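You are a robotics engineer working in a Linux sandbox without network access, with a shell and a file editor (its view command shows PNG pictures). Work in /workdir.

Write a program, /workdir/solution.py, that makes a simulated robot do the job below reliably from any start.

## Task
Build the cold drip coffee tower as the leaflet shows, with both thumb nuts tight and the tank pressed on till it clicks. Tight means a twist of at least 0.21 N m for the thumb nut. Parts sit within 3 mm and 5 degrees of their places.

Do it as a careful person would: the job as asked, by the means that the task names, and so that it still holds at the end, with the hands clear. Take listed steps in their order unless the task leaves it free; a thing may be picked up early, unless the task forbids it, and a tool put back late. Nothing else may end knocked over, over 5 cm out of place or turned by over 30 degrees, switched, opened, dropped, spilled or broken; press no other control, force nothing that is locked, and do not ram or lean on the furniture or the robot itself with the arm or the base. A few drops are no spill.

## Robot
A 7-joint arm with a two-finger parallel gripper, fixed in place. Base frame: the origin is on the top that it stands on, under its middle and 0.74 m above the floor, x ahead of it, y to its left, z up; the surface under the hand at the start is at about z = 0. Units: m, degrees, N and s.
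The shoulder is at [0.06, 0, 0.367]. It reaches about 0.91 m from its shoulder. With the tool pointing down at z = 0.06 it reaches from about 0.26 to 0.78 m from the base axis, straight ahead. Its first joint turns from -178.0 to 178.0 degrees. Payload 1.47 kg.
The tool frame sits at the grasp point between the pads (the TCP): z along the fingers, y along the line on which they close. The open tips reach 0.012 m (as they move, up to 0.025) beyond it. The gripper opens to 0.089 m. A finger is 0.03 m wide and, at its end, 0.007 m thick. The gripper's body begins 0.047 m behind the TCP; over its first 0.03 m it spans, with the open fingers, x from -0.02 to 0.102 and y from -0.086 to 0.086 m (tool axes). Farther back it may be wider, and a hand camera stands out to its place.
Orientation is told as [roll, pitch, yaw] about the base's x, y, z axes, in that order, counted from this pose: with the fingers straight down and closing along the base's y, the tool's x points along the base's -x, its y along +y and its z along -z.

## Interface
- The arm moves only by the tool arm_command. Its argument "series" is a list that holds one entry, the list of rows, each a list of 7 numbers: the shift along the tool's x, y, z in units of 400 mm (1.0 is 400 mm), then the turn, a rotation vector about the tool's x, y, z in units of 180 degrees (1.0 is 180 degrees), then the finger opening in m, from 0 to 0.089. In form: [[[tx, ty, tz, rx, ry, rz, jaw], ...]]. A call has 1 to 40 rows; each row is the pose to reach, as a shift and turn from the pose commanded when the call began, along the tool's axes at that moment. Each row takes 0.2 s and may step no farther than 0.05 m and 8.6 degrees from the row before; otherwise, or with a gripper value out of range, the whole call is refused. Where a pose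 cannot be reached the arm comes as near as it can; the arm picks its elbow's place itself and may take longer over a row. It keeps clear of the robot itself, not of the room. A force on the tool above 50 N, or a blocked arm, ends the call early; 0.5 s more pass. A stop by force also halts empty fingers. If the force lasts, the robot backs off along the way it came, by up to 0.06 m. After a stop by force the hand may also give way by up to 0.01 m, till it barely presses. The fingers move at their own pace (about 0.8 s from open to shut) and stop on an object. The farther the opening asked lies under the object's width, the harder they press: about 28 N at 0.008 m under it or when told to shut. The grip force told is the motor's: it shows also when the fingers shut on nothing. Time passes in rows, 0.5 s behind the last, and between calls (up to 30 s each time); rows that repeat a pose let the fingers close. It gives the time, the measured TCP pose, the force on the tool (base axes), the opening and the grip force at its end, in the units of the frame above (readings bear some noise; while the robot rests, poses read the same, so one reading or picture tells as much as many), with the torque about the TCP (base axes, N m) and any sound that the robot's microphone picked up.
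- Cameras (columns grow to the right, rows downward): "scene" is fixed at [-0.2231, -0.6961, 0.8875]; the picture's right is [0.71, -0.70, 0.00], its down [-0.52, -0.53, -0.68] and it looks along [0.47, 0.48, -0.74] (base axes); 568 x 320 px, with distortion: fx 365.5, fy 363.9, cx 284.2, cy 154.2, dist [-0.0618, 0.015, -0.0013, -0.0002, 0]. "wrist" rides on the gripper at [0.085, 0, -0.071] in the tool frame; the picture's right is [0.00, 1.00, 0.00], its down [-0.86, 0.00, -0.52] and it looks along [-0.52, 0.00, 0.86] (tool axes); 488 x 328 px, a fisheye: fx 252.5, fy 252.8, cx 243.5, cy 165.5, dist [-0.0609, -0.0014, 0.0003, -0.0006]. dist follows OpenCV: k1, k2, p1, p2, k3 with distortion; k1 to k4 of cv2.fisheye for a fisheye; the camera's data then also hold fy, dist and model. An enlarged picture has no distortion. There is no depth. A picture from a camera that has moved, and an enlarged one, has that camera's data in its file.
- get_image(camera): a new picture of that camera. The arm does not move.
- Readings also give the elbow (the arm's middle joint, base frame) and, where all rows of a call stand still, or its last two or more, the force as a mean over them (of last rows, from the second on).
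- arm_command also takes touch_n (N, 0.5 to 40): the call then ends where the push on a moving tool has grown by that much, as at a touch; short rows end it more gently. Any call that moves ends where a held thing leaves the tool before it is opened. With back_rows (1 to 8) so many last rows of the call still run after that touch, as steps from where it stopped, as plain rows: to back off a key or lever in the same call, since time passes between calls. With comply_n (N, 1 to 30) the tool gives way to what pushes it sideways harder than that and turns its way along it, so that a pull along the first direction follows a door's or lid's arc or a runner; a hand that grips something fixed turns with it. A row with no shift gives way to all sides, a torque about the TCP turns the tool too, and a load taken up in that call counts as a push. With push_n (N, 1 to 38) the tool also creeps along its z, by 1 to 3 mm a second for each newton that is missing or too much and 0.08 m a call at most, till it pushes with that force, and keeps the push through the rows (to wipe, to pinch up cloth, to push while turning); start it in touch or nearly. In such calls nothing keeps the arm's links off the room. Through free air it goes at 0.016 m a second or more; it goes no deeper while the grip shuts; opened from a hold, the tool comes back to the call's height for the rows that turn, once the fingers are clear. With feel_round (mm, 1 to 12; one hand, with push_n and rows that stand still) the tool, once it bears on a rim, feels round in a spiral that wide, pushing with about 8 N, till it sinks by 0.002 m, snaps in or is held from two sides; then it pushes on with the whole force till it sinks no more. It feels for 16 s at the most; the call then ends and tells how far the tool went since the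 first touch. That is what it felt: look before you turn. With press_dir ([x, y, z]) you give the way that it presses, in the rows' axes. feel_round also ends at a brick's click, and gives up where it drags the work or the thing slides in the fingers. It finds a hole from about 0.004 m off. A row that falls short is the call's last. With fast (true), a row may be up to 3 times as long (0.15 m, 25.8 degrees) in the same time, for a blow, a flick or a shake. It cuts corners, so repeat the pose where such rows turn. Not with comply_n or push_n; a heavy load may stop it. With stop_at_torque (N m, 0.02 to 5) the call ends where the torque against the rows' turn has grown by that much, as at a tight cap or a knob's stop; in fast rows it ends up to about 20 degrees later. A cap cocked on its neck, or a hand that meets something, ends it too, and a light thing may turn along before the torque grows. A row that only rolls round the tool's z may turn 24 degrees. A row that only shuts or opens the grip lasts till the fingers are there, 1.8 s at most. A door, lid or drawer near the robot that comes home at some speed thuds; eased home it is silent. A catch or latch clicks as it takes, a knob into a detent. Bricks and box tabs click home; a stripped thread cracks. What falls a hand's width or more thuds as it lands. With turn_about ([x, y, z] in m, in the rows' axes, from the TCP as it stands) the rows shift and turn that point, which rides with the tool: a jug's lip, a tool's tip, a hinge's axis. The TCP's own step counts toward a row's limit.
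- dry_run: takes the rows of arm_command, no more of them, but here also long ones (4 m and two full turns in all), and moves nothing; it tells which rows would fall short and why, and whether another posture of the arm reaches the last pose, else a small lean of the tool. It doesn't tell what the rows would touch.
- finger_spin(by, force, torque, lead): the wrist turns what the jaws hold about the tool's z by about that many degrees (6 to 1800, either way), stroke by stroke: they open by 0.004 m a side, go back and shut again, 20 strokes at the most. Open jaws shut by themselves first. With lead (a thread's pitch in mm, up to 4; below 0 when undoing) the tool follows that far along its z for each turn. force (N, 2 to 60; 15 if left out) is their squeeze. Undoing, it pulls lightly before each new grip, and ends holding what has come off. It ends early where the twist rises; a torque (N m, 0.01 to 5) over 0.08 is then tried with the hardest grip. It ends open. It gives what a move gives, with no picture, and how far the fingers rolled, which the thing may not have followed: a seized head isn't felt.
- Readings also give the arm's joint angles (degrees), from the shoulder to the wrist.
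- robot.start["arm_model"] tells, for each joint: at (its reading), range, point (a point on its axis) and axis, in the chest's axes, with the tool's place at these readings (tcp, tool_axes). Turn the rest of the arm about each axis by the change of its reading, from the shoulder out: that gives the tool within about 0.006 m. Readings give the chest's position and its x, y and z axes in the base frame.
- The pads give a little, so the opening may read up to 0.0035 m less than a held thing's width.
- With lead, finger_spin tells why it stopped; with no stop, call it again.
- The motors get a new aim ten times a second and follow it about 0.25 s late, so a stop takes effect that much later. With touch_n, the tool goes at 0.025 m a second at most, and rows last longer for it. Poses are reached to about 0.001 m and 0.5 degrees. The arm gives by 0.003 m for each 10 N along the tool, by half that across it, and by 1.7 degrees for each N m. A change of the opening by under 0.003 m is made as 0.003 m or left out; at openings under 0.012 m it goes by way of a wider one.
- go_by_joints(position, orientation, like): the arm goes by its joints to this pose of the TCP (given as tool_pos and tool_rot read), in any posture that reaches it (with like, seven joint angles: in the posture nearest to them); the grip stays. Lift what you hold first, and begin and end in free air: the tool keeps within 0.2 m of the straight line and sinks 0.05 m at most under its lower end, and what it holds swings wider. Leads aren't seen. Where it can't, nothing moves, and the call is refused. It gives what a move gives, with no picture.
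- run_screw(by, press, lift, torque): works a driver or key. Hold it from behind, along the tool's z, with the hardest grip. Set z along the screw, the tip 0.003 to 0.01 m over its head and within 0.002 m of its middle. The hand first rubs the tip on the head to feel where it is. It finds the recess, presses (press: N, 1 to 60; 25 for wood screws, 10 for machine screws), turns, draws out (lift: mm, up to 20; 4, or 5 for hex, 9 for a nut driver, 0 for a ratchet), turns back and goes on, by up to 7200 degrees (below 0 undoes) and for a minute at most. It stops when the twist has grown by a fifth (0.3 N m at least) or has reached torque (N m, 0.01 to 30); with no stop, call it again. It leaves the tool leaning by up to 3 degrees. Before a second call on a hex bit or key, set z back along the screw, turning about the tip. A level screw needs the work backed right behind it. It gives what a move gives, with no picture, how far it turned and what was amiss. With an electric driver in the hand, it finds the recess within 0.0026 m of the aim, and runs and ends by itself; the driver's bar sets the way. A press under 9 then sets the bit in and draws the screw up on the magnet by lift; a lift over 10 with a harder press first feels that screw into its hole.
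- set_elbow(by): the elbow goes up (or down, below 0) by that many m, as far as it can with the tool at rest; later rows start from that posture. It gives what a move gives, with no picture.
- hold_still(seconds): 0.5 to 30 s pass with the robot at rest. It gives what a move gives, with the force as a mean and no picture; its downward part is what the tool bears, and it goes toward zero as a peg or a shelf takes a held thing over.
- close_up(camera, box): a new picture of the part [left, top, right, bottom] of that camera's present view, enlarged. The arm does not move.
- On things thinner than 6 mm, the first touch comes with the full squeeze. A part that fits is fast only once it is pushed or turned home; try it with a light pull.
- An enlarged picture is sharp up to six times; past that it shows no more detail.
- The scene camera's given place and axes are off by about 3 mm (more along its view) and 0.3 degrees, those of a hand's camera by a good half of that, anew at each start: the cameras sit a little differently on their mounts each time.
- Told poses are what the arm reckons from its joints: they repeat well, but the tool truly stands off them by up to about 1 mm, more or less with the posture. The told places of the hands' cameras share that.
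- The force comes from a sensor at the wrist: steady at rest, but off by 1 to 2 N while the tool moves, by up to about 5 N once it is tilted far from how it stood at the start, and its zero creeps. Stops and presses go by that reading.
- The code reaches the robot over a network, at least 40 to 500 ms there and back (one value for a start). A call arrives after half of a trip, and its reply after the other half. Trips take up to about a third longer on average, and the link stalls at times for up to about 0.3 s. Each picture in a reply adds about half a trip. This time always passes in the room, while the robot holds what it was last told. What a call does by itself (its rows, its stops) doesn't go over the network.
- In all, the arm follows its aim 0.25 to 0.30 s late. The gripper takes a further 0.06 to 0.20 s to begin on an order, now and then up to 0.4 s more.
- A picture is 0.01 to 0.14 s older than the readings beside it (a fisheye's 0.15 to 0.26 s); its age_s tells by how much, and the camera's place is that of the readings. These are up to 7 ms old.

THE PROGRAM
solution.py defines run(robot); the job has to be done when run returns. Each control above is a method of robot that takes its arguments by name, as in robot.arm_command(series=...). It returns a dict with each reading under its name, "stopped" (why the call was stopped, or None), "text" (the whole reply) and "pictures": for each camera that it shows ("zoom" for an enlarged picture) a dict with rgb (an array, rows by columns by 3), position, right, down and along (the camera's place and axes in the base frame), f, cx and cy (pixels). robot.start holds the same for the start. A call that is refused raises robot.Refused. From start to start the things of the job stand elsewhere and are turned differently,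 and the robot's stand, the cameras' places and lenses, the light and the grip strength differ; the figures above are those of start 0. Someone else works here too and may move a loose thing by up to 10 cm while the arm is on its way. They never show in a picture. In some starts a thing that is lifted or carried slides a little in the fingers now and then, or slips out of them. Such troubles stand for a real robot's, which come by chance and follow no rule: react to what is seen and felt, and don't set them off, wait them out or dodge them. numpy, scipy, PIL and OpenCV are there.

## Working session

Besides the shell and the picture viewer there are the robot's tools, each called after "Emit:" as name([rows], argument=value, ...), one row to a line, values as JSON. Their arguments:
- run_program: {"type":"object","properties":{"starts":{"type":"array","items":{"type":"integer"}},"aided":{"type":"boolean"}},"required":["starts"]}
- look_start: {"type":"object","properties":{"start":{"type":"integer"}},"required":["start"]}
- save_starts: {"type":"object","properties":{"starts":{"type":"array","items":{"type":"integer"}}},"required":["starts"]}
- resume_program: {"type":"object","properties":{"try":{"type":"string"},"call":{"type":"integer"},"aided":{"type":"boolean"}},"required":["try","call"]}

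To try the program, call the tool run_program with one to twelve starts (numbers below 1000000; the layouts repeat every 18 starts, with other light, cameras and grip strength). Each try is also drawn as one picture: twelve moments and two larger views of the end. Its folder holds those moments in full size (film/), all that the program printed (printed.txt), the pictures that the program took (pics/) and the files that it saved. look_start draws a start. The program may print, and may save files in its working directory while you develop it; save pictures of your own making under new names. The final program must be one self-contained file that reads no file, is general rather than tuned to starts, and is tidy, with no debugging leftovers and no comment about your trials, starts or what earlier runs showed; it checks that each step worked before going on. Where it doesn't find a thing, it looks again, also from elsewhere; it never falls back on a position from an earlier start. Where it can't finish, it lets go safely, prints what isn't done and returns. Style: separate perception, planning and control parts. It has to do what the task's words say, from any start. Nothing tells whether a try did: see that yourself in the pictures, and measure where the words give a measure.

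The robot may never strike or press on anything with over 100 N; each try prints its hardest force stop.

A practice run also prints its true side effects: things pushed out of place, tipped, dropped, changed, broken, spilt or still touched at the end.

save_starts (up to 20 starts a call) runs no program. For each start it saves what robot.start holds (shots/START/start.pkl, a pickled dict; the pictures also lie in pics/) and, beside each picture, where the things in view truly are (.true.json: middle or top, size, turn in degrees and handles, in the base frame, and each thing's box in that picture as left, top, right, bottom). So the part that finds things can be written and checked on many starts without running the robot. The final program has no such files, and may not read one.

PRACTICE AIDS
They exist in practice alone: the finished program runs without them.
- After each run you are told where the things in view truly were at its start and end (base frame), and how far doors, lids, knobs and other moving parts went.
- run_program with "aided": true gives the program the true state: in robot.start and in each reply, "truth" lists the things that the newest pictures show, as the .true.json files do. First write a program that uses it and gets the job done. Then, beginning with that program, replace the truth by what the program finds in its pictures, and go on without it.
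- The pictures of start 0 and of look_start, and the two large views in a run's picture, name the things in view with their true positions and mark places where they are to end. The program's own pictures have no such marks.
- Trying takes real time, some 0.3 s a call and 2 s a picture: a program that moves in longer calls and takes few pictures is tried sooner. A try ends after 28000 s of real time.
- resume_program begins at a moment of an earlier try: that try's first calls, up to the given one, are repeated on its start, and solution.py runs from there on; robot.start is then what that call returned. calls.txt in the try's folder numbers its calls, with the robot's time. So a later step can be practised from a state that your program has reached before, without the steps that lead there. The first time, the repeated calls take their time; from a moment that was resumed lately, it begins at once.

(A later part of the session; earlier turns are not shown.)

```bash
cd /workdir; cat src/50_plan.py
```

```text
# ======================================================================================
# Planning: postures, ways and grasps
# ======================================================================================

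TOWER_TOP, SPOT_TOP = ROD_TOP + 0.03, 0.12


def clearance(points, solids, radii=0.0, enough=0.06):
    """The least distance from the points (or balls) to the solids, counted up to enough."""
    middle = (points.min(0) + points.max(0)) / 2
    spread = np.linalg.norm(points - middle, axis=1).max() + np.max(radii)
    near = [s for s in solids if s.distance(middle) < spread + enough]
    return min([enough] + [(s.distance(points) - radii).min() for s in near])


def along(poses, step):
    """Poses at most step apart on the straight legs between the given ones."""
    yield poses[0]
    for A, B in zip(poses, poses[1:]):
        count = max(1, int(np.ceil(gap(A, B)[0] / step)))
        for k in range(count):
            yield between(A, B, (k + 1) / count)


def load_points(kind, hold):
    """Points on the hand and on the part that it holds, in the tool's frame."""
    return np.vstack([hand_points(hold.width)[::3], Thing(kind, inverse(hold.tool)).skin(0.008)])


@dataclass
class Way:
    """Straight legs from a pose in free air, reached with joints, down to where the hand has a part at pose at."""
    joints: np.ndarray
    poses: list
    at: np.ndarray
    jaw: float
    room: float


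@dataclass
class Move:
    """How thing is taken. If it cannot go straight to its seat, it is set down on a spot, or only drawn along by drag."""
    thing: Thing
    hold: Hold
    pick: Way
    spot: np.ndarray = None
    drag: np.ndarray = None


class Planner:
    ARM_ROOM, TRAVEL_ROOM, HAND_ROOM, AMPLE_ROOM, OWN_ROOM = 0.022, 0.028, 0.0025, 0.008, 0.009

    def __init__(self, kinematics, world):
        self.kinematics, self.world, self.chance = kinematics, world, np.random.default_rng(0)
        self.failed_grasps = []

    def arm_margin(self, joints, solids, own_room=ARM_ROOM):
        """How much more room the arm's links have than they need."""
        if not self.kinematics.allows(joints):
            return -1.0
        centres, radii = self.kinematics.balls(joints)
        folded = np.linalg.norm(centres[:2, None] - centres[10:], axis=2) - radii[:2, None] - radii[10:] + 0.018
        own = min(clearance(centres, POLE, radii), clearance(centres[10:], STAND, radii[10:]), folded.min())
        return min(clearance(centres, solids + [self.world.table], radii) - self.ARM_ROOM, own - own_room)

    def hand_margin(self, tool, points, solids):
        return clearance(apply(tool, points), solids + STAND + POLE + [self.world.table]) - self.TRAVEL_ROOM

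    def posture(self, target, points):
        """Joint angles that put the tool at target in free air, or None."""
        solids = self.world.shunned()
        if self.hand_margin(target, points, solids) < 0:
            return None
        return next((q for q in self.kinematics.postures(target) if self.arm_margin(q, solids) > 0.003), None)

    def vantage(self, point, level, spin=0, screens=()):
        """Joint angles at which the camera, level high, looks at point past the screens; None if there are none.

        The hand's turn is near spin, counted from the camera standing outward."""
        pitches = (15, 0, 30, -12, 42)
        turns = sorted(range(-135, 136, 45), key=lambda other: abs(other - spin))
        for spin, pitch in sorted(itertools.product(turns, pitches),
                                  key=lambda pair: turns.index(pair[0]) + 1.5 * pitches.index(pair[1])):
            axes = tool_axes(bearing(point - SHOULDER) + 180 + spin, pitch)
            sight = axes @ CAMERA[:3, 2]
            eye = point + sight * (level - point[2]) / sight[2]
            if not hidden(point, eye, screens):
                joints = self.posture(pose(eye - axes @ CAMERA[:3, 3], axes), hand_points(OPEN)[::3])
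                if joints is not None and -42 < joints[1] and abs(joints[2]) < 50:
                    return joints
        return None

    def can_shift(self, joints, target, points):
        """Whether the tool can go a short way straight to target."""
        joints, solids = self.kinematics.solve(target, joints), self.world.solids()
        return self.arm_margin(joints, solids, 0.012) > 0 and self.hand_margin(target, points, solids) > -0.018

    def follow(self, poses, solids):
        """Joint angles at the first pose from which the arm can follow the straight legs without swinging round, or None."""
        for start in self.kinematics.postures(poses[0]):
            joints = start
            for k, stop in enumerate(along(poses, 0.02)):
                before, joints = joints, self.kinematics.solve(stop, joints)
                if self.arm_margin(joints, solids, 0.012 if k else 0.025) < 0 or np.abs(joints - before).max() > 25:
                    break
            else:
                return start
        return None

    def _rises(self, joints):
        """The same posture, and postures higher up and nearer to the middle of the reach."""
        yield joints
        tool = self.kinematics.forward(joints)
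        outward = (tool[:3, 3] - SHOULDER) * (1, 1, 0)
        inward = unit(outward) * np.clip(np.linalg.norm(outward), 0.33, 0.55) - outward
        for level, share in ((0.22, 0), (0.32, 0), (0.42, 0), (0.42, 1), (0.52, 1)):
            if level > tool[2, 3] + 0.03:
                raised = self.kinematics.solve(shifted(tool, Z * (level - tool[2, 3]) + share * inward), joints)
                if raised is not None:
                    yield raised
        if abs(joints[2]) > 20:
            yield np.array([joints[0], 0, joints[2], 102, 0, 78, joints[6]])
        for spread in (0, -25, 25):
            yield np.array([joints[0] + joints[2] + spread, 0, 0, 102, 0, 78, joints[6]])

    def _chain(self, stops, points, leeway):
        """The shortest chain of stops from the first to the last that leaves enough room; None if there is none."""
        solids, last = self.world.shunned(), len(stops) - 1

        def margins(joints):
            return leeway + np.array([self.arm_margin(joints, solids),
                                      self.hand_margin(self.kinematics.forward(joints), points, solids)])

        first_lack, last_lack = (np.maximum(0.002 - margins(end), 0) for end in (stops[0], stops[last]))
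        free = {k for k in range(1, last) if margins(stops[k]).min() > 0} | {last}

        def passable(a, b):
            count = int(np.ceil(np.abs((stops[b] - stops[a]) * (1, 1, 1, 1, 0.5, 0.5, 0.3)).max() / 2.5)) + 1
            for share in sorted(np.linspace(0, 1, count + 1)[1:], key=lambda s: abs(s - 0.5)):
                excused = np.maximum(first_lack * (a == 0) * (1 - share ** 2),
                                     last_lack * (b == last) * (1 - (1 - share) ** 2))
                if (margins(stops[a] + share * (stops[b] - stops[a])) + excused).min() < 0:
                    return False
            return True

        queue, reached = [(0.0, [0])], set()
        while queue:
            cost, path = heapq.heappop(queue)
            if path[-1] in reached or len(path) > 1 and not passable(*path[-2:]):
                continue
            if path[-1] == last:
                return [stops[k] for k in path[1:]]
            reached.add(path[-1])
            for k in free - reached:
                heapq.heappush(queue, (cost + 40 + np.abs(stops[k] - stops[path[-1]])[:6].max(), path + [k]))
        return None

    def route(self, start, goal, points, trail=()):
        """Postures to pass on the way from start to goal; the joints move evenly from each to the next.

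        The trail holds postures that the arm has come through."""
        stops = [*self._rises(start), *trail, *list(self._rises(goal))[::-1]]
        for leeway, count in (((0, 0), 0), ((0.005, 0.012), 0), ((0.005, 0.012), 100), ((0.008, 0.012), 250)):
            detours = [stops[k] + self.chance.normal(size=7) * self.chance.uniform(4, 20)
                       for k in self.chance.integers(len(stops), size=count)]
            chain = self._chain(stops[:1] + detours + stops[1:], points, np.array(leeway))
            if chain:
                return chain
        raise Trouble("there is no free way for the arm")

    def way(self, thing, at, hold, rises):
        """The way down to a hand that takes or leaves thing at the pose at; None if it is barred.

        Rises are the way's corners as seen from its end."""
        tool, part = at @ hold.tool, Thing(thing.kind, at)
        poses = [shifted(tool, rise) for rise in rises[::-1]] + [tool]
        lowest = apply(tool, hand_points(hold.width))[:, 2].min()
        others = [s for s in self.world.solids(without=thing) + self.world.board_solids() if s.top > lowest - 0.0003]
        if lowest < 0.0005 or any(np.all(np.less(gap(tool, failed), (0.008, 35))) for failed in self.failed_grasps):
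            return None
        for spare in (0.018, 0.012, 0.007):
            jaw = round(min(OPEN, hold.width + spare), 3)
            points = np.vstack([hand_points(jaw), finger_points(hold.width)])
            if clearance(apply(tool, points), STAND + POLE) < self.OWN_ROOM:
                continue
            room = min(clearance(apply(T, points), others) for T in along([shifted(tool, rises[0]), tool], 0.03))
            if room > self.AMPLE_ROOM or room > self.HAND_ROOM and spare < 0.01:
                break
        else:
            return None
        if clearance(apply(tool, palm_points()), part.solids) < 0.004:
            return None
        load = part.skin(0.006)
        for T in along(poses, 0.03):
            hand = apply(T, hand_points(jaw))
            if (clearance(hand, others) < self.HAND_ROOM or clearance(hand, STAND + POLE) < self.OWN_ROOM
                    or clearance(load + T[:3, 3] - tool[:3, 3], STAND) < 0.003):
                return None
        joints = self.follow(poses, others)
        return None if joints is None else Way(joints, poses, at, jaw, room)

    def _best(self, ways, enough=4):
        """The roomiest of the first few ways that are not barred."""
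        found = []
        for way in ways:
            if way is not None:
                found.append(way)
                if way.room > 2 * self.AMPLE_ROOM or len(found) == enough:
                    break
        return max(found, key=lambda way: way.room, default=None)

    def _turns(self, thing, hold):
        """The poses of the part that look alike; those come first that put the hand's camera outward."""
        step = 15 if thing.kind.round else 180
        alike = [thing.at]
        if thing.kind.reversible:
            alike.append(thing.at @ pose(Z * thing.kind.height, turn(X, 180)))
        options = []
        for at in alike:
            at = Thing(thing.kind, at).levelled().at
            options += [at @ pose(axes=turn(Z, spin)) for spin in range(0, 360, step)]
        outward = unit((thing.middle - SHOULDER) * (1, 1, 0))
        tools = [(at, at @ hold.tool) for at in options]
        tools = [(at, tool) for at, tool in tools if tool[2, 2] < -0.15 and abs(tool[2, 1]) < 0.55]
        return [at for at, tool in sorted(tools, key=lambda pair: -pair[1][:3, 0] @ outward)]

    def pick(self, thing, hold):
        outward = unit((thing.middle - SHOULDER) * (1, 1, 0))
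        rolled = 0.05 < abs(hold.tool[2, 1]) < 0.9
        outs = (0.03, 0.08) if rolled or STAND[0].distance(thing.middle) < 0.16 else (0,)
        ends = [[Z * 0.04 + 0.03 * outward * rolled, Z * 0.12 + out * outward] for out in outs]
        if self.world.in_tower(thing):
            ends = [[Z * 0.04, Z * max(0.07, TOWER_TOP - thing.skin(0.02)[:, 2].min())]]
        return self._best(self.way(thing, at, hold, [Z * 0.018, *end]) for at in self._turns(thing, hold) for end in ends)

    def place(self, thing, goal, hold, top):
        """The way down to goal; at its start the part's foot hangs at the level top at least."""
        rise = max(0.05, top - goal[2, 3])
        return self._best(self.way(thing, at, hold, [Z * rise]) for at in self._turns(Thing(thing.kind, goal), hold))

    def free_spots(self, thing, tilt):
        """Poses at that tilt on the table, with room round them and in easy reach; roomy ones near thing come first."""
        world = self.world
        spots = ground_grid((-0.6, -0.7), (0.7, 0.7), 0.04).reshape(-1, 3).astype(float)
        others = world.solids(without=thing) + world.board_solids() + STAND
        room = np.min([s.distance(spots + Z * s.at[2, 3].clip(0, 0.08)) - 0.03 * (s.top > 0.15) for s in others], axis=0)
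        room -= max(thing.kind.radius, thing.kind.height / 2 * bool(tilt))
        inside = (np.abs(apply(inverse(world.table.at), spots)[:, :2]) < np.array(world.table.half[:2]) - 0.08).all(1)
        reach = np.linalg.norm((spots - SHOULDER)[:, :2], axis=1)
        cost = np.linalg.norm(spots - thing.middle, axis=1) * 0.05 - np.minimum(room, 0.09)
        good = inside & (reach > 0.3) & (reach < 0.6) & (room > 0.025)
        return [pose(spot, turn(Z, bearing(spot - SHOULDER) + spin)) @ thing.kind.resting(tilt)
                for spot in spots[good][np.argsort(cost[good])][:10] for spin in ((0, 180, 90, -90) if tilt else (90,))]

    def _drop(self, kind, hold, tilt):
        """How far over the table a part has to be let go at that tilt, for the hand to stay clear of the table."""
        poses = self._turns(Thing(kind, kind.resting(tilt)), hold)[:None if tilt else 1]
        return max(0.0, 0.001 - max((apply(at @ hold.tool, hand_points(hold.width))[:, 2].min() for at in poses), default=-1))

    def spot_for(self, thing, hold, later=(), tilt=0):
        """A free spot where thing can be let go with hold, and be taken again with one of the later holds."""
        drop = self._drop(thing.kind, hold, tilt)
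        for spot in self.free_spots(thing, tilt):
            if self.place(thing, shifted(spot, Z * drop), hold, SPOT_TOP):
                at, thing.at = thing.at, spot
                good = not later or any(self.pick(thing, other) for other in later)
                thing.at = at
                if good:
                    return shifted(spot, Z * drop)
        return None

    def _turning_holds(self, thing, tilt):
        """The holds with which thing could be let go at that tilt without falling far, the best first."""
        kind, half_turn = thing.kind, min(45, abs(min(thing.tilt, 110) - tilt) / 2)
        leans = sorted((0, 15, -15, 30, -30, 45, -45, 58, -58), key=lambda lean: abs(abs(lean) - half_turn))
        drops = {hold: self._drop(kind, hold.shut, tilt) for hold in (*kind.fitting, *thing.fetching_holds(leans))}
        most = 0.025 if tilt or kind.height < 2.3 * kind.radius else 0.004
        return sorted((hold for hold in drops if drops[hold] < most), key=lambda hold: drops[hold] // 0.004)

    def _aside(self, thing, later=()):
        """A move that stands thing up on a free spot, or failing that, leaves it where that is easier."""
        kind, stages = thing.kind, thing.kind.stages(thing.tilt)
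        for count, tilt in enumerate(stages):
            if tilt:
                lying = Thing(kind, kind.resting(tilt))
                later = [hold for better in stages[:count] if tilt in kind.stances
                         for hold in self._turning_holds(lying, better)]
            for hold in self._turning_holds(thing, tilt):
                pick = self.pick(thing, hold)
                spot = pick and self.spot_for(thing, hold.shut, later, tilt)
                if spot is not None:
                    return Move(thing, hold, pick, spot)
        return None

    def _ways_out(self, thing):
        """Shifts over the table that bring thing toward open ground, the best first."""
        points = thing.skin(0.005)
        others = [s for s in self.world.solids(without=thing) + self.world.board_solids() + STAND
                  if s.top > points[:, 2].min() + 0.003]
        now, gains = clearance(points, others), {}
        for yaw in bearing(thing.at[:3, 2]) + np.arange(0, 360, 7.5):
            rooms = (clearance(points + heading(yaw) * 0.02 * k, others) for k in range(1, 11))
            rooms = list(itertools.takewhile(lambda room: room > min(now, 0) - 0.004, rooms))
            gains[yaw] = max((room - now - 0.0007 * k for k, room in enumerate(rooms)), default=0)
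        return [heading(yaw) * length for yaw in sorted(gains, key=gains.get, reverse=True)[:5] if gains[yaw] > 0
                for length in (0.07, 0.035)]

    def _drag(self, thing):
        """A move in which the shut fingers are set on thing, and draw it out of a tight place."""
        points = thing.skin(0.004)
        ridge = points[points[:, 2] > points[:, 2].max() - 0.0005]
        lengthwise = ridge @ thing.at[:3, 2 if thing.kind.round else 0]
        middle, ends = ridge.mean(0), ridge[[lengthwise.argmin(), lengthwise.argmax()]]
        peaks = [middle, *(0.15 * middle + 0.85 * ends)]
        for drag, lean, peak, spin in itertools.product(self._ways_out(thing), (0, -20, 20, -40, 40), peaks, (0, 180, 90, -90)):
            axes = tool_axes(bearing(drag) + spin, lean)
            ahead = axes.T @ unit(drag)
            tip = (-0.0155 * np.sign(lean) if lean else 0.01 * ahead[0], 0.004 * ahead[1], finger_reach(0.0))
            hold = Hold(0.0, inverse(thing.at) @ pose(peak + Z * 0.001 - axes @ tip, axes))
            away = -axes[:, 2]
            pick = self.way(thing, thing.at, hold, [away * 0.018, away * 0.04, away * 0.04 + Z * 0.08])
            if pick and self.way(thing, shifted(thing.at, drag), hold, [Z * 0.12]):
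                return Move(thing, hold, pick, drag=drag)
        return None

    def move(self, things, seat):
        """The next move that brings one of the things to seat: straight, by way of a free spot, or by clearing the way."""
        kind = things[0].kind
        holds = []
        for hold in kind.fitting:
            if self.place(things[0], seat, hold.shut, TOWER_TOP):
                holds.append(hold)
                for thing in things:
                    pick = self.pick(thing, hold)
                    if pick:
                        return Move(thing, hold, pick)
        if not holds:
            raise Trouble(f"the hand cannot bring the {kind.name} to its place")
        neighbours = sorted(set(self.world.loose) - set(things), key=lambda t: np.linalg.norm(t.middle - things[0].middle))
        moves = itertools.chain((self._aside(thing, holds) for thing in things),
                                (self._aside(t) for t in neighbours if np.linalg.norm(t.middle - things[0].middle) < 0.13),
                                map(self._drag, things))
        move = next(filter(None, moves), None)
        if move is None:
            self.failed_grasps.clear()
            raise Trouble(f"the hand cannot get at the {kind.name}")
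        return move
```

```bash
cd /workdir; cat src/35_detect.py src/75_scout.py
```

```text
# ======================================================================================
# Perception: finding things by their colours
# ======================================================================================

def table_tint(views):
    """The table top's log red/green and green/blue ratios; other colours are told against them."""
    ratios = np.concatenate([-np.diff(view.levels, axis=2)[view.rgb[..., 2] > 70][::7] for view in views])
    return np.median(ratios[(ratios[:, 0] < -0.07) & (ratios[:, 1] < -0.07)], axis=0)


def materials(view, tint):
    """For each material, how much each pixel looks like it (0 to 1)."""
    levels = cv2.GaussianBlur(view.levels, (0, 0), np.clip(view.focal[0] / 800, 0.6, 1.5))
    red, yellow = np.moveaxis(-np.diff(levels, axis=2) - tint, 2, 0)
    off, green = np.hypot(red, yellow), yellow - red
    bare = levels[..., 1][(off < 0.05) & (view.rgb[..., 2] > 40)]
    light = levels[..., 1] - (max(4.7, np.percentile(bare, 60)) if bare.size > 2000 else 4.8)
    grey, lit = ramp(red, 0.38, 0.26) * ramp(yellow, 0.42, 0.3), ramp(light, -0.7, -0.4)
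    brass = ramp(green, 0.28, 0.42) * ramp(yellow, 0.3, 0.5) * ramp(light, -1.9, -1.4)
    sheen = cv2.GaussianBlur(np.clip(green - 0.4 * red, -0.08, 0.08), (0, 0), np.clip(view.focal[0] / 300, 0.8, 4))
    return {"anything": np.maximum(ramp(off, 0.07, 0.13), ramp(light, -1.3, -1.7)),
            "glass": ramp(sheen, 0.01, 0.036) * ramp(red, 0.2, 0.13) * lit,
            "white": ramp(red, 0.06, 0.11) * ramp(yellow, 0.03, 0.08) * grey * lit,
            "black": grey * ramp(light, -0.4, -0.7) * np.maximum(ramp(red, 0.01, 0.06), ramp(light, -0.9, -1.3)),
            "wood": ramp(red, 0.22, 0.35),
            "walnut": (ramp(red, 0.2, 0.36) * ramp(light, -0.2, -0.5)
                       * np.maximum(ramp(green, 0.06, -0.04), ramp(light, -1.5, -1.9))),
            "beech": ramp(red, 0.22, 0.33) * ramp(green, -0.02, 0.08) * ramp(light, -1.5, -1.1) * (1 - brass),
            "brass": brass,
            "amber": ramp(red, 0.08, 0.16) * ramp(yellow, 0.08, 0.16) * ramp(light, -1.7, -1.3)}


LAYERS, CELL = (0.003, 0.013, 0.025, 0.04, 0.055, 0.07, 0.1), 0.003


@lru_cache(maxsize=None)
def templates(kind, tilt):
    """For each turn of a part at that tilt: its pose, and kernels that weigh a material inside against outside."""
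    found = []
    period = 360 if kind.round and not kind.reversible else 180
    for yaw in [0] if kind.round and tilt % 180 == 0 else range(0, period, 20 if kind.round else 10):
        thing = Thing(kind, pose(axes=turn(Z, yaw)) @ kind.resting(tilt))
        solids = [s.grown(0, 0.003) for s in thing.solids if s.material]
        half = CELL * (4.5 + np.abs(thing.skin(0.05)[:, :2]).max() // CELL)
        grid = ground_grid((-half, -half), (half, half), CELL) + (CELL / 2, CELL / 2, 0)
        kernels = {}
        for level, material in itertools.product(LAYERS, sorted({s.material for s in solids})):
            inside = np.min([s.distance(grid + Z * level) for s in solids if s.material == material], axis=0) < 0
            outside = np.abs(ndimage.distance_transform_edt(~inside) - 2.4) < 1.05
            if inside.sum() > 4:
                kernels[material, level] = np.float32(inside / inside.sum() - 0.7 * outside / outside.sum())
        found.append((thing.at, kernels))
    return found


class Finder:
    """Finds things within radius of a point on the table, from pictures of the wrist camera."""

    def __init__(self, world, views, around, radius, ruled_out=()):
        self.views = [copy(view) for view in views]
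        corners = world.table.skin(2.0)
        self.grid = ground_grid(np.maximum(around - radius - 0.1, corners.min(0)),
                                np.minimum(around + radius + 0.1, corners.max(0)), CELL).astype(float)
        self.region = np.linalg.norm((self.grid - around)[..., :2], axis=2) < radius
        self.region &= world.table.grown(-0.01, 1).distance(self.grid) < 0
        for spot in ruled_out:
            self.region &= np.linalg.norm((self.grid - spot)[..., :2], axis=2) > 0.02
        self.grid[..., 2] = world.ground(self.grid)
        self.layers, self.screens = {}, []
        for view in self.views:
            view.free = view.open_pixels()
        self._hide(world.screens())

    def _hide(self, solids):
        self.screens += solids
        for view in self.views:
            view.paint(view.free, [s.grown(0.001, 0.001) for s in solids], 0)

    def _layer(self, material, level):
        """How much the views, taken together, show that material at that level over the ground."""
        if level not in self.layers:
            points, total = self.grid + Z * level, 0
            for view in self.views:
                weights = 1 / ((points - view.eye) ** 2).sum(-1).astype(np.float32) ** 2
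                pixels = view.project(points).astype(np.float32)
                images = [image * view.free for image in view.materials.values()] + [view.free]
                total += np.array([cv2.remap(image, pixels, None, cv2.INTER_LINEAR) for image in images]) * weights
            self.layers[level] = dict(zip(self.views[0].materials, total[:-1] / (total[-1] + 0.5)))
        return self.layers[level][material]

    def _unclaimed(self, thing):
        return min(s.distance(thing.middle) for s in self.screens) > 0.006

    def _seeds(self, kind, tilt, count):
        """The most likely poses of a part of that kind at that tilt, roughly."""
        turns = templates(kind, tilt)
        scores = np.array([np.mean([cv2.filter2D(self._layer(*key), -1, kernel, borderType=cv2.BORDER_CONSTANT)
                                    for key, kernel in kernels.items()], axis=0) for _, kernels in turns])
        best = scores.max(0) * self.region
        cells = np.argwhere((best == ndimage.maximum_filter(best, 9)) & (best > 0.08))
        seeds = (Thing(kind, shifted(turns[scores[:, i, j].argmax()][0], self.grid[i, j]))
                 for i, j in sorted(cells, key=lambda cell: -best[tuple(cell)]))
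        return list(itertools.islice(filter(self._unclaimed, seeds), count))

    def views_of(self, thing, count=4):
        """The nearest views that show thing."""
        points = thing.skin(0.03)
        shown = [view for view in self.views if view.inside(points).mean() > 0.3]
        return sorted(shown, key=lambda view: np.linalg.norm(view.eye - thing.middle))[:count]

    def _candidates(self, kind, tilts, count):
        """Seeds moved to where their colours end at their outlines, each with how well they do."""
        slack = (0.005, 0.005, 0.0003, 0, 0, 8)
        found = [fit(seed, self.views_of(seed), slack, (0.012, 0.005), colour_response, self.screens)
                 for tilt in tilts for seed in self._seeds(kind, tilt, count)]
        return [(thing, score) for thing, score in found if score > 0.2]

    def _gain(self, thing):
        """The area in square cm that the thing would explain, less the area that speaks against it."""
        solids, gains = [s for s in thing.solids if s.material], []
        for view in self.views_of(thing):
            cover = np.zeros(view.rgb.shape[:2], np.float32)
            view.paint(cover, solids, 1)
            like = np.max([view.materials[s.material] for s in solids], axis=0)
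            pixel = 100 * np.linalg.norm(view.eye - thing.middle) / view.focal[0]
            gains.append(((like - 0.4) * cover * view.free).sum() * pixel ** 2)
        return np.mean(gains) if gains else 0.0

    def _choose(self, kinds, pool, worth):
        """Takes the worthiest things from the pool, one for each of the kinds at most."""
        kinds, chosen = list(kinds), []
        while True:
            pool = [entry for entry in pool if entry[0].kind in kinds and self._unclaimed(entry[0])]
            worths = [worth(*entry) for entry in pool]
            if max(worths, default=0) <= 0:
                return chosen
            chosen.append(pool.pop(int(np.argmax(worths)))[0])
            kinds.remove(chosen[-1].kind)
            self._hide(chosen[-1].solids)

    def guess(self, kinds, toppled=False):
        """Where things of these kinds seem to be, by their colours.

        Unless they may have toppled, only parts that roll are looked for on their sides."""
        pool = []
        for kind in dict.fromkeys(kinds if self.views else []):
            tilts = kind.stances if toppled else [0, 90] if kind.rolls else [0]
            pool += self._candidates(kind, tilts, 3 + 2 * kinds.count(kind))
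        return self._choose(kinds, pool, lambda thing, score: self._gain(thing) * score ** 2
                            * (1.3 if thing.tilt < 5 else 1) - 0.03)

    def _propped(self, thing):
        """Poses that look much like that of thing, but lean on something."""
        kind, sight = thing.kind, thing.middle - self.views[0].eye
        if kind.rolls:
            leans = [pose(axes=turn(Z, bearing(thing.at[:3, 2]))) @ kind.resting(tilt) for tilt in (62, 73, 82, 98, 107, 118)]
        elif kind.round:
            leans = [pose(axes=turn(Z, yaw)) @ kind.resting(tilt) for tilt in (18, 45) for yaw in range(0, 360, 45)]
        else:
            leans = [pose(Z * level, thing.at[:3, :3] @ turn(Y, pitch) @ turn(X, roll))
                     for level in (0.006, 0.016) for pitch in (0, 5, -5, 10, -10) for roll in (0, 15, -15)]
        for seed in (Thing(kind, at) for at in leans):
            middle = thing.middle + sight * (seed.middle[2] - thing.middle[2]) / sight[2]
            yield Thing(kind, shifted(seed.at, middle - seed.middle))

    def identify(self, kinds, guess):
        """The things of these kinds whose edges the views, being enlarged pictures of the guess, bear out."""
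        def refined(thing, slack):
            thing = fit(thing, self.views, slack, (0.004, 0.0015), screens=self.screens)[0]
            return thing, evidence(thing, self.views, self.screens)[0]

        def worth(thing, _):
            share, length = evidence(thing, self.views, self.screens)
            if hidden(thing.middle + unit(thing.middle - eye) * 0.05, eye, self.screens[known:]):
                return 0
            if min(share, share + 0.5 * colour_share(thing, self.views, self.screens) - 0.35) < convincing(thing.kind):
                return 0
            return (share - 0.4) * length * (1.1 if thing.tilt < 5 else 1) - 0.035

        eye, known = self.views[0].eye, len(self.screens)
        seen, _ = local_fit(guess, self.views, SHIFTED, self.screens)
        pool = [(seen, 0)] if seen else []
        for kind in dict.fromkeys(kinds):
            matches = self._candidates(kind, kind.stances, 2)
            pool += [refined(thing, (0.002, 0.002, 0.0005, 0, 0, 3)) for thing, score in matches if score > 0.28]
            likeliest, score = max(matches, key=lambda match: match[1], default=(None, 0))
            may_lean = score > (0.6 if kind.round else 0.4) and (likeliest.tilt > 45 if kind.rolls else kind.height < 0.031)
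            if may_lean and not any(share > convincing(kind) + 0.17 for _, share in pool):
                slack = (0.003, 0.003, 0.001, 8, 8, 8) if kind.round else TIPPED
                pool += [refined(seed, slack) for seed in self._propped(likeliest)]
        return self._choose(kinds, pool, worth)


# ======================================================================================
# Control: looking about
# ======================================================================================

class Scout:
    """Takes the camera about with an empty hand, and enters what it finds into the world."""

    def __init__(self, arm, camera, planner):
        self.arm, self.camera, self.planner, self.world = arm, camera, planner, planner.world
        self.sides = itertools.cycle((70, -70, 0, 135, -135))

    def visit(self, joints):
        """Goes to that posture, and tells whether it got there."""
        if joints is None:
            return False
        try:
            self.arm.set_jaw(OPEN)
            self.arm.travel(joints, hand_points(OPEN)[::3])
        except Trouble:
            return False
        return True

    def _pictures(self, postures):
        postures = sorted((joints for joints in postures if joints is not None), key=lambda q: q[0] + q[2])
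        return [self.camera.whole() for joints in postures if self.visit(joints)]

    def _survey(self, spin):
        """Pictures of the whole table."""
        depth, width, _ = self.world.table.half
        spots = [apply(self.world.table.at, (u * depth, v * width, 0.02))
                 for u in (-0.45, 0.4) for v in (-0.72, -0.36, 0, 0.36, 0.72)]
        outward = [(spot - SHOULDER) * (1, 1, 0) for spot in spots]
        spots = [spot - out + unit(out) * np.clip(np.linalg.norm(out), 0.2, 0.72) for spot, out in zip(spots, outward)]
        return self._pictures(self.planner.vantage(spot, 0.45, spin) for spot in spots)

    def _finder(self, views, ruled_out=()):
        return Finder(self.world, views, self.world.table.at[:3, 3], 1.0, ruled_out)

    def _find_leaflet(self, views):
        for foot in self._finder(views).guess([LEAFLET_FOOT]):
            facing = pose(axes=turn(Z, 180 * (foot.at[:3, 1] @ self.world.table.at[:3, 0] < 0)))
            leaflet = fit(Thing(LEAFLET, foot.at @ facing), views, (0.01, 0.01, 0.0005, 0.2, 0.2, 3), (0.025, 0.01, 0.005))[0]
            self.world.fixtures = leaflet.solids + [s.moved(leaflet.at) for s in LEAFLET_PROP]

    def _calibrate(self):
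        """Looks at the base from four sides, which shows how the camera sits on the hand."""
        base, looks = self.world.base, []
        yaws = [bearing(base.at[:3, 0]) + 45 + 90 * k for k in range(4)]
        for yaw in sorted(yaws, key=lambda yaw: wrap(180 + bearing(base.middle - SHOULDER) - yaw)):
            if self.visit(self.planner.posture(pose(base.at[:3, 3] + Z * 0.31, tool_axes(yaw)), hand_points(OPEN)[::3])):
                views = [self.camera.zoom(apply(base.at, (x, 0, ROD_TOP)), 0.02) for x in (-ROD_X, ROD_X)]
                views += [self.camera.zoom(apply(base.at, Z * PLATE_TOP), 0.06), self.camera.whole()]
                looks.append([view for view in views if view is not None])
        if len(looks) < 2:
            raise Trouble("the base cannot be looked at from enough sides")
        self.camera.error, self.world.base = calibrate(base, looks)

    def explore(self):
        """Finds the leaflet, the base, the boards and the parts."""
        self.arm.rise(0.36)
        views = []
        for spin in (0, 90, -90):
            views += self._survey(spin)
            self.camera.learn_tint(views)
            self._find_leaflet(views)
            self.world.base = next(iter(self._finder(views).guess([BASE])), None)
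            if self.world.fixtures and self.world.base:
                break
        else:
            raise Trouble("the base or the leaflet is not to be seen")
        self.world.unknown = 0.09
        self._calibrate()
        views = [view.mount(self.camera.error) for view in views]
        self.world.boards = self._finder(views).guess([PEG_BOARD, RACK])
        self._sift(views, self.world.table.at[:3, 3], 1.0)
        self._search_table(lambda missing: missing)
        self._turn_peg_board()

    def _turn_peg_board(self):
        """The pegs are on the side where the long sleeves stand."""
        for board in self.world.boards:
            sides = [apply(inverse(board.at), thing.middle)[1] for thing in self.world.loose_of(LONG_SLEEVE)]
            if board.kind is PEG_BOARD and sum(sides) < 0:
                board.at = board.at @ pose(axes=turn(Z, 180))

    def _inspect(self, guesses, spin):
        """Looks closely at each guess, and enters the parts that are truly there."""
        def screens(guess):
            return STAND + self.world.standing() + [s for other in guesses if other is not guess for s in other.solids]

        def peak(guess):
            return guess.middle + Z * 0.002

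        unbuilt = list(dict.fromkeys(PARTS[len(self.world.built):]))
        waiting = sorted(guesses, key=lambda guess: bearing(guess.middle - SHOULDER))
        while waiting:
            first = waiting.pop(0)
            joints = self.planner.vantage(peak(first), 0.36, spin, screens(first))
            if not self.visit(joints if joints is not None else self.planner.vantage(peak(first), 0.42, spin)):
                continue
            others = [guess for guess in waiting if self.camera.shows_well(guess, screens(guess))]
            for guess in [first] + others:
                view = self.camera.zoom(guess.skin(0.02), 0.03)
                if view is not None:
                    self.world.admit(Finder(self.world, [view], guess.middle, 0.035).identify(unbuilt, guess))
            waiting = [guess for guess in waiting if guess not in others]

    def _sift(self, views, around, radius, spin=0):
        """Inspects the spots where the views suggest a missing part, the likeliest first."""
        ruled_out = []
        for toppled, vague in ((False, 0), (False, 0), (True, 0), (False, 3)):
            if not self.world.missing() or not views:
                break
            finder = Finder(self.world, views, around, radius, ruled_out)
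            guesses = finder.guess([SOMETHING] * vague or self.world.missing(), toppled)
            self._inspect(guesses, spin)
            ruled_out += [guess.middle for guess in guesses]

    def _search_table(self, wanted):
        """Surveys the table from other sides as long as wanted(missing kinds) holds."""
        for _ in range(2):
            if wanted(self.world.missing()):
                spin = next(self.sides)
                self._sift(self._survey(spin), self.world.table.at[:3, 3], 1.0, spin)

    def search(self, kind, around):
        """Takes stock again round a point where a part went astray; if it is not there, on the whole table."""
        around = around * (1, 1, 0)
        self.world.loose = [t for t in self.world.loose if np.linalg.norm((t.middle - around)[:2]) > 0.12]
        views = self._pictures(self.planner.vantage(around, 0.42, spin) for spin in (0, 90, -90))
        self._sift(views, around, 0.25)
        self._search_table(lambda missing: kind in missing)

    def views_round(self, thing):
        """Enlarged pictures of a part on the tower, from two sides."""
        top = apply(thing.at, Z * (thing.kind.height + 0.002))
        screens = [s for s in self.world.standing() if s.distance(top) > 0.005]
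        return [self.camera.zoom(thing.skin(0.01), 0.02) for spin in (-45, 45)
                if self.visit(self.planner.vantage(top, 0.48, spin, screens))]

    def find_tower(self):
        """Finds the base again after it has been shifted."""
        base, unknown = self.world.base, self.world.unknown
        self.world.unknown = World.unknown
        views = self._pictures(self.planner.vantage(base.at[:3, 3], 0.52, spin) for spin in (0, 90, -90))
        self.world.unknown = unknown
        for guess in Finder(replace(self.world, base=None, built=[]), views, base.at[:3, 3], 0.2).guess([BASE]):
            guess.at = guess.at @ pose(axes=turn(Z, 180 * (guess.at[:3, 0] @ base.at[:3, 0] < 0)))
            self.world.move_tower(fit(guess, views, SHIFTED, (0.008, 0.003))[0].at)
```

```bash
cd /workdir; cat src/80_hand.py src/90_build.py
```

```text
# ======================================================================================
# Control: taking parts and setting them down
# ======================================================================================

class Astray(Trouble):
    """A part is not where it was; it should be somewhere round a point."""

    def __init__(self, message, around):
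        super().__init__(message)
        self.around = around


class TowerShifted(Trouble):
    """The base is not where it was."""


class Hand:
    """Takes a part, keeps track of how it sits between the fingers, and lets go of it."""

    def __init__(self, arm, camera, planner):
        self.arm, self.camera, self.planner, self.world = arm, camera, planner, planner.world
        self.kind = self.hold = self.first_hold = self.seeming = self.origin = None
        self.way_out, self.free_level, self.in_sight = [], 0.0, True

    @property
    def part(self):
        return Thing(self.kind, self.arm.at @ inverse(self.hold.tool))

    @property
    def points(self):
        return load_points(self.kind, self.hold)

    def look(self, thing):
        return self.camera.zoom(thing.skin(0.01), 0.012)

    def _sight(self, move, views):
        """Adds a look at the part to the views, and gives the way's poses for where the part shows in them."""
        thing, way = move.thing, move.pick
        view = self.look(thing)
        if view is not None:
            slack, screens = PROPPED if thing.propped else SHIFTED, self.world.standing(thing)
            views.append(view)
            seen, _ = local_fit(Thing(thing.kind, way.at), views, slack, screens)
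            if len(views) > 1 and (seen is None or not borne_out(seen, [view], screens)):
                seen, _ = local_fit(Thing(thing.kind, way.at), [view], slack, screens)
            if seen is None:
                raise Astray(f"the {thing.kind.name} is not where it was", thing.middle)
            thing.at = self.world.grounded(seen).at
        poses = [(thing.at if views else way.at) @ inverse(way.at) @ T for T in way.poses]
        if gap(poses[-1], way.poses[-1])[0] > np.clip(way.room - 0.001, 0.002, 0.008):
            raise Trouble(f"the {thing.kind.name} stands aside from where it was expected")
        return poses

    def _feel_to(self, target, thing, step):
        if self.arm.line(target, step, touch_n=5) and gap(self.arm.at, target)[0] > 0.003:
            raise Astray(f"the hand met something on its way to the {thing.kind.name}", thing.middle)

    def _approach(self, move):
        """Goes by sight down the way to the part, all but its last leg, and gives the pose where that ends."""
        views = []
        self.arm.set_jaw(move.pick.jaw)
        self.arm.travel(move.pick.joints, hand_points(move.pick.jaw)[::3])
        poses = self._sight(move, views)
        self.way_out = poses[-2::-1]
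        for target in poses[1:-1]:
            self._feel_to(target, move.thing, 0.04)
        self.planner.failed_grasps.append(poses[-1])
        poses = self._sight(move, views)
        if gap(self.arm.aim, poses[-2])[0] > 0.0015:
            self.arm.go(poses[-2])
        self.way_out = poses[-2::-1]
        return poses[-1]

    def _gripped(self, thing, hold, view):
        """Where the part is once the pads have shut on it: midway between them, and on the ground as before."""
        across, planned = self.arm.at[:3, 1] * (1, 1, 0), thing.at @ hold.tool
        centred = shifted(planned, across * (across @ (self.arm.at - planned)[:3, 3])) @ inverse(hold.shut.tool)
        part = self.world.grounded(Thing(thing.kind, centred))
        from_above = view is not None and angle_between(part.middle - view.eye, -Z) < 55
        return from_above and local_fit(part, [view], GRIPPED, self.world.standing())[0] or part

    def take(self, move):
        """Takes the part and lifts it clear."""
        thing, width = move.thing, move.hold.width
        self._feel_to(self._approach(move), thing, 0.003)
        self.arm.set_jaw(width - 0.012)
        self.arm.rest()
        if not -0.006 < self.arm.opening - width < 0.005:
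            self.arm.set_jaw(move.pick.jaw)
            raise Astray(f"the fingers did not close on the {thing.kind.name}", thing.middle)
        self.planner.failed_grasps.clear()
        self.world.loose.remove(thing)
        view = self.look(thing)
        part = self._gripped(thing, move.hold, view)
        self.hold = self.first_hold = Hold(width, inverse(part.at) @ self.arm.at)
        self.seeming = inverse(self.arm.at) @ (self._fit_slid(part, view)[0] or part).at
        self.kind, self.origin = thing.kind, move.pick
        self.withdraw()
        self.check()

    def drag(self, move):
        """Draws the part along under the tips of the shut fingers."""
        touching = self._approach(move)
        self.arm.set_jaw(0.0)
        if not self.arm.line(touching, 0.0015, touch_n=3):
            self.lower(touching[2, 3] - 0.007, slowly=0.007, touch=3)
        self.way_out, self.free_level = [], move.pick.poses[0][2, 3]
        self.arm.line(shifted(self.arm.aim, -Z * 0.002))
        self.arm.line(shifted(self.arm.aim, move.drag), 0.004, touch_n=15)
        self.planner.failed_grasps.clear()
        self.withdraw()

    def withdraw(self):
        """Goes back up into free air, the way it came."""
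        for target in self.way_out:
            if target[2, 3] > self.arm.at[2, 3] + 0.002:
                self.arm.go(target)
        self.arm.rise(self.free_level)
        self.way_out, self.free_level = [], 0.0

    def holds(self):
        return self.hold is not None and self.arm.opening > self.hold.width - 0.007

    def _fit_held(self, part, view):
        if not part.kind.round:
            return local_fit(part, [view], TURNED)
        return local_fit(part, [view], HELD, frame=pose(part.middle, turn_between(Z, part.middle - view.eye)))

    def _fit_slid(self, part, view):
        if not part.kind.round:
            return local_fit(part, [view], TIPPED)
        seeds = part, Thing(part.kind, shifted(part.at, -Z * 0.013))
        near, sunk = (local_fit(seed, [view], SLID, frame=self.arm.at) for seed in seeds)
        return sunk if sunk[1] > near[1] + 0.1 else near

    def _fit_tipped(self, part, view):
        """The part fitted with all freedoms. A shelf is also tried tipped far about the place where it is pinched."""
        pinch = self.arm.at @ pose(Z * apply(inverse(self.arm.at), part.middle)[2])
        tips = [] if part.kind.round else [turn(axis, angle) for axis in (X, Y, Z) for angle in (-22, -11, 11, 22)]
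        seeds = [part] + [Thing(part.kind, pinch @ pose(axes=tip) @ inverse(pinch) @ part.at) for tip in tips]
        return max((local_fit(seed, [view], TIPPED) for seed in seeds), key=lambda found: found[1])

    def check(self):
        """Looks how the part sits in the fingers by now.

        Depth is hard to tell. So the part counts as slid only where that fits the picture clearly better than
        both the place where it was gripped and the place where it seemed to be then."""
        view, part = self.look(self.part), self.part
        if not self.holds():
            raise Trouble(f"the {self.kind.name} slipped out of the fingers")
        if view is None:
            return
        (held, firm), (slid, loose) = self._fit_held(part, view), self._fit_slid(part, view)
        firm = max(firm, self._fit_held(Thing(self.kind, self.arm.at @ self.seeming), view)[1])
        seen = (slid if loose > firm + 0.11 else held) or slid or self._fit_tipped(part, view)[0]
        self.in_sight = seen is not None
        if self.in_sight and np.any(np.greater(gap(seen.at, part.at), (0.0005, 0.3))):
            self.hold = Hold(self.hold.width, inverse(seen.at) @ self.arm.at)

    def sits_badly(self):
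        shift, angle = gap(self.hold.tool, self.first_hold.tool)
        return shift > 0.006 or angle > 7 or not (self.in_sight or self.kind.round)

    def lower(self, level, slowly, touch=4):
        """Lowers the tool to level, the last stretch slowly, and tells whether it touched something before."""
        for aim, step in ((level + slowly, 0.04), (level, 0.0015)):
            drop = self.arm.aim[2, 3] - aim
            if drop > 0.002 and self.arm.line(shifted(self.arm.aim, -Z * drop), step, touch_n=touch):
                return True
        return False

    def let_go(self, jaw):
        """Opens the fingers and gives the part as it was left. From then on, withdrawing takes the fingers well over it."""
        part = self.part
        self.arm.set_jaw(jaw)
        self.kind = self.hold = None
        lowest = apply(self.arm.at, finger_points(0.0))[:, 2].min()
        self.free_level = self.arm.at[2, 3] + max(s.top for s in part.solids) + 0.025 - lowest
        return part

    def way_to(self, goal, top):
        """The way that brings the part to goal, or to just over it where the fingers reach lower than the part."""
        for over in (0, 0.0015, 0.003):
            way = self.planner.place(self.part, shifted(goal, Z * over), self.hold, top)
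            if way is not None:
                return way
        raise Trouble(f"the {self.kind.name} is not held so that it can be put in its place")

    def set_down(self, spot):
        """Stands the part on the table at spot."""
        way = self.way_to(spot, SPOT_TOP)
        self.arm.travel(way.joints, self.points)
        self.check()
        tool = way.at @ self.hold.tool
        self.arm.go(shifted(tool, Z * (way.poses[0][2, 3] - tool[2, 3])))
        self.way_out = [self.arm.aim]
        self.lower(tool[2, 3] - 0.012, slowly=0.024)
        self.world.admit([Thing(self.let_go(way.jaw).kind, way.at)])
        self.withdraw()

    def put_back(self):
        """Leaves the part where it was taken."""
        way = self.origin
        self.arm.travel(way.joints, self.points)
        self.way_out = way.poses[-2::-1]
        for target in way.poses[1:]:
            if self.arm.line(target, 0.005, touch_n=4):
                break
        self.world.loose.append(Thing(self.let_go(way.jaw).kind, way.at))
        self.withdraw()

    def empty(self):
        """Sets down what it holds, and rises into free air."""
        self.withdraw()
        if self.holds():
            spot = self.planner.spot_for(self.part, self.hold)
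            self.put_back() if spot is None else self.set_down(spot)


# ======================================================================================
# Control: the job
# ======================================================================================

class Builder:
    """Carries out the leaflet's steps, and gets over what goes wrong in them."""

    def __init__(self, robot):
        pictures = robot.start["pictures"]
        self.world = World(find_table([View(pictures["scene"]), View(pictures["wrist"], robot.start["opening"])]))
        self.planner = Planner(Kinematics(robot.start), self.world)
        self.arm = Arm(robot, self.planner)
        self.camera = Camera(robot, self.arm)
        self.scout = Scout(self.arm, self.camera, self.planner)
        self.hand = Hand(self.arm, self.camera, self.planner)
        self.fitter = Fitter(self.hand)

    def _finish(self, step, seat, level):
        """Fastens a part that the open fingers stand round, level over its seat, and leaves it."""
        if step.kind is NUT:
            seat = self.fitter.tighten(seat, level)
        if not self.fitter.leave(step, seat):
            raise Astray(f"the {step.kind.name} is not on its seat", seat[:3, 3])

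    def _attempt(self, step):
        """Makes the next move toward the step's end."""
        if not self.world.loose_of(step.kind):
            self.scout.search(step.kind, self.world.base.middle)
        if not self.world.loose_of(step.kind):
            raise Trouble(f"the {step.kind.name} is not to be found")
        parts = self.world.loose_of(step.kind)
        try:
            move = self.planner.move(parts, step.seat(self.world.mate(step)))
        except Trouble as trouble:
            raise Astray(trouble, parts[0].middle) from None
        if move.drag is not None:
            self.hand.drag(move)
            return self.scout.search(move.thing.kind, move.thing.middle + move.drag)
        self.hand.take(move)
        if move.spot is not None:
            self.hand.set_down(move.spot)
            if move.spot[2, 3] > 0.001:
                self.scout.search(move.thing.kind, move.spot[:3, 3])
        elif self.hand.sits_badly():
            raise Trouble(f"the {step.kind.name} has slid in the fingers")
        else:
            self._finish(step, self.fitter.build_in(step), step.proud)

    def _look_at_seat(self, step):
        """Looks from two sides for a part that was lost over its seat, and tells whether it is there.

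        One that sits right is entered as built; a nut on its rod is tightened; one that sits badly is entered as loose."""
        seat = step.seat(self.world.mate(step))
        part = Thing(step.kind, shifted(seat, Z * step.proud / 2))
        views = self.scout.views_round(part)
        if step.kind not in (NUT, TANK) and self.fitter.sits_right(step, seat, views):
            return True
        seen, _ = local_fit(part, views, LOOSENED if step.x else TIPPED, self.world.standing())
        if seen is not None and step.kind is NUT:
            self.fitter.reach_nut(seen)
            self._finish(step, seat, (seen.at - seat)[2, 3])
        elif seen is not None:
            self.world.loose.append(seen)
        return seen is not None

    def _recover(self, step, trouble):
        """Gets the hand free and the world right again."""
        around = getattr(trouble, "around", None)
        self.arm.rest()
        if self.hand.hold is not None and not self.hand.holds():
            around = self.hand.let_go(self.hand.hold.width + 0.01).middle
        self.hand.empty()
        seat = step.seat(self.world.mate(step))
        over_seat = around is not None and np.linalg.norm((around - seat[:3, 3])[:2]) < 0.05
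        if isinstance(trouble, TowerShifted) or over_seat:
            self.scout.find_tower()
        if around is not None and not (over_seat and self._look_at_seat(step)):
            self.scout.search(step.kind, around)

    def do(self, step):
        done, troubles = len(self.world.built) + 1, []
        for _ in range(24):
            try:
                if troubles:
                    self._recover(step, troubles.pop())
                if len(self.world.built) < done:
                    self._attempt(step)
            except Trouble as trouble:
                print(f"Trying again: {trouble}.")
                troubles.append(trouble)
            if len(self.world.built) == done:
                return
        raise Trouble(f"the {step.kind.name} could not be built in")


def run(robot):
    builder = None
    try:
        builder = Builder(robot)
        builder.scout.explore()
        for step in STEPS:
            builder.do(step)
        print("The tower is built.")
    except (Trouble, robot.Refused) as trouble:
        left = STEPS[len(builder.world.built) if builder else 0:]
        print(f"Stopped: {trouble}. Not built in: {', '.join(step.kind.name for step in left)}.")
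    if builder:
        with suppress(Trouble, robot.Refused):
            builder.hand.empty()
```

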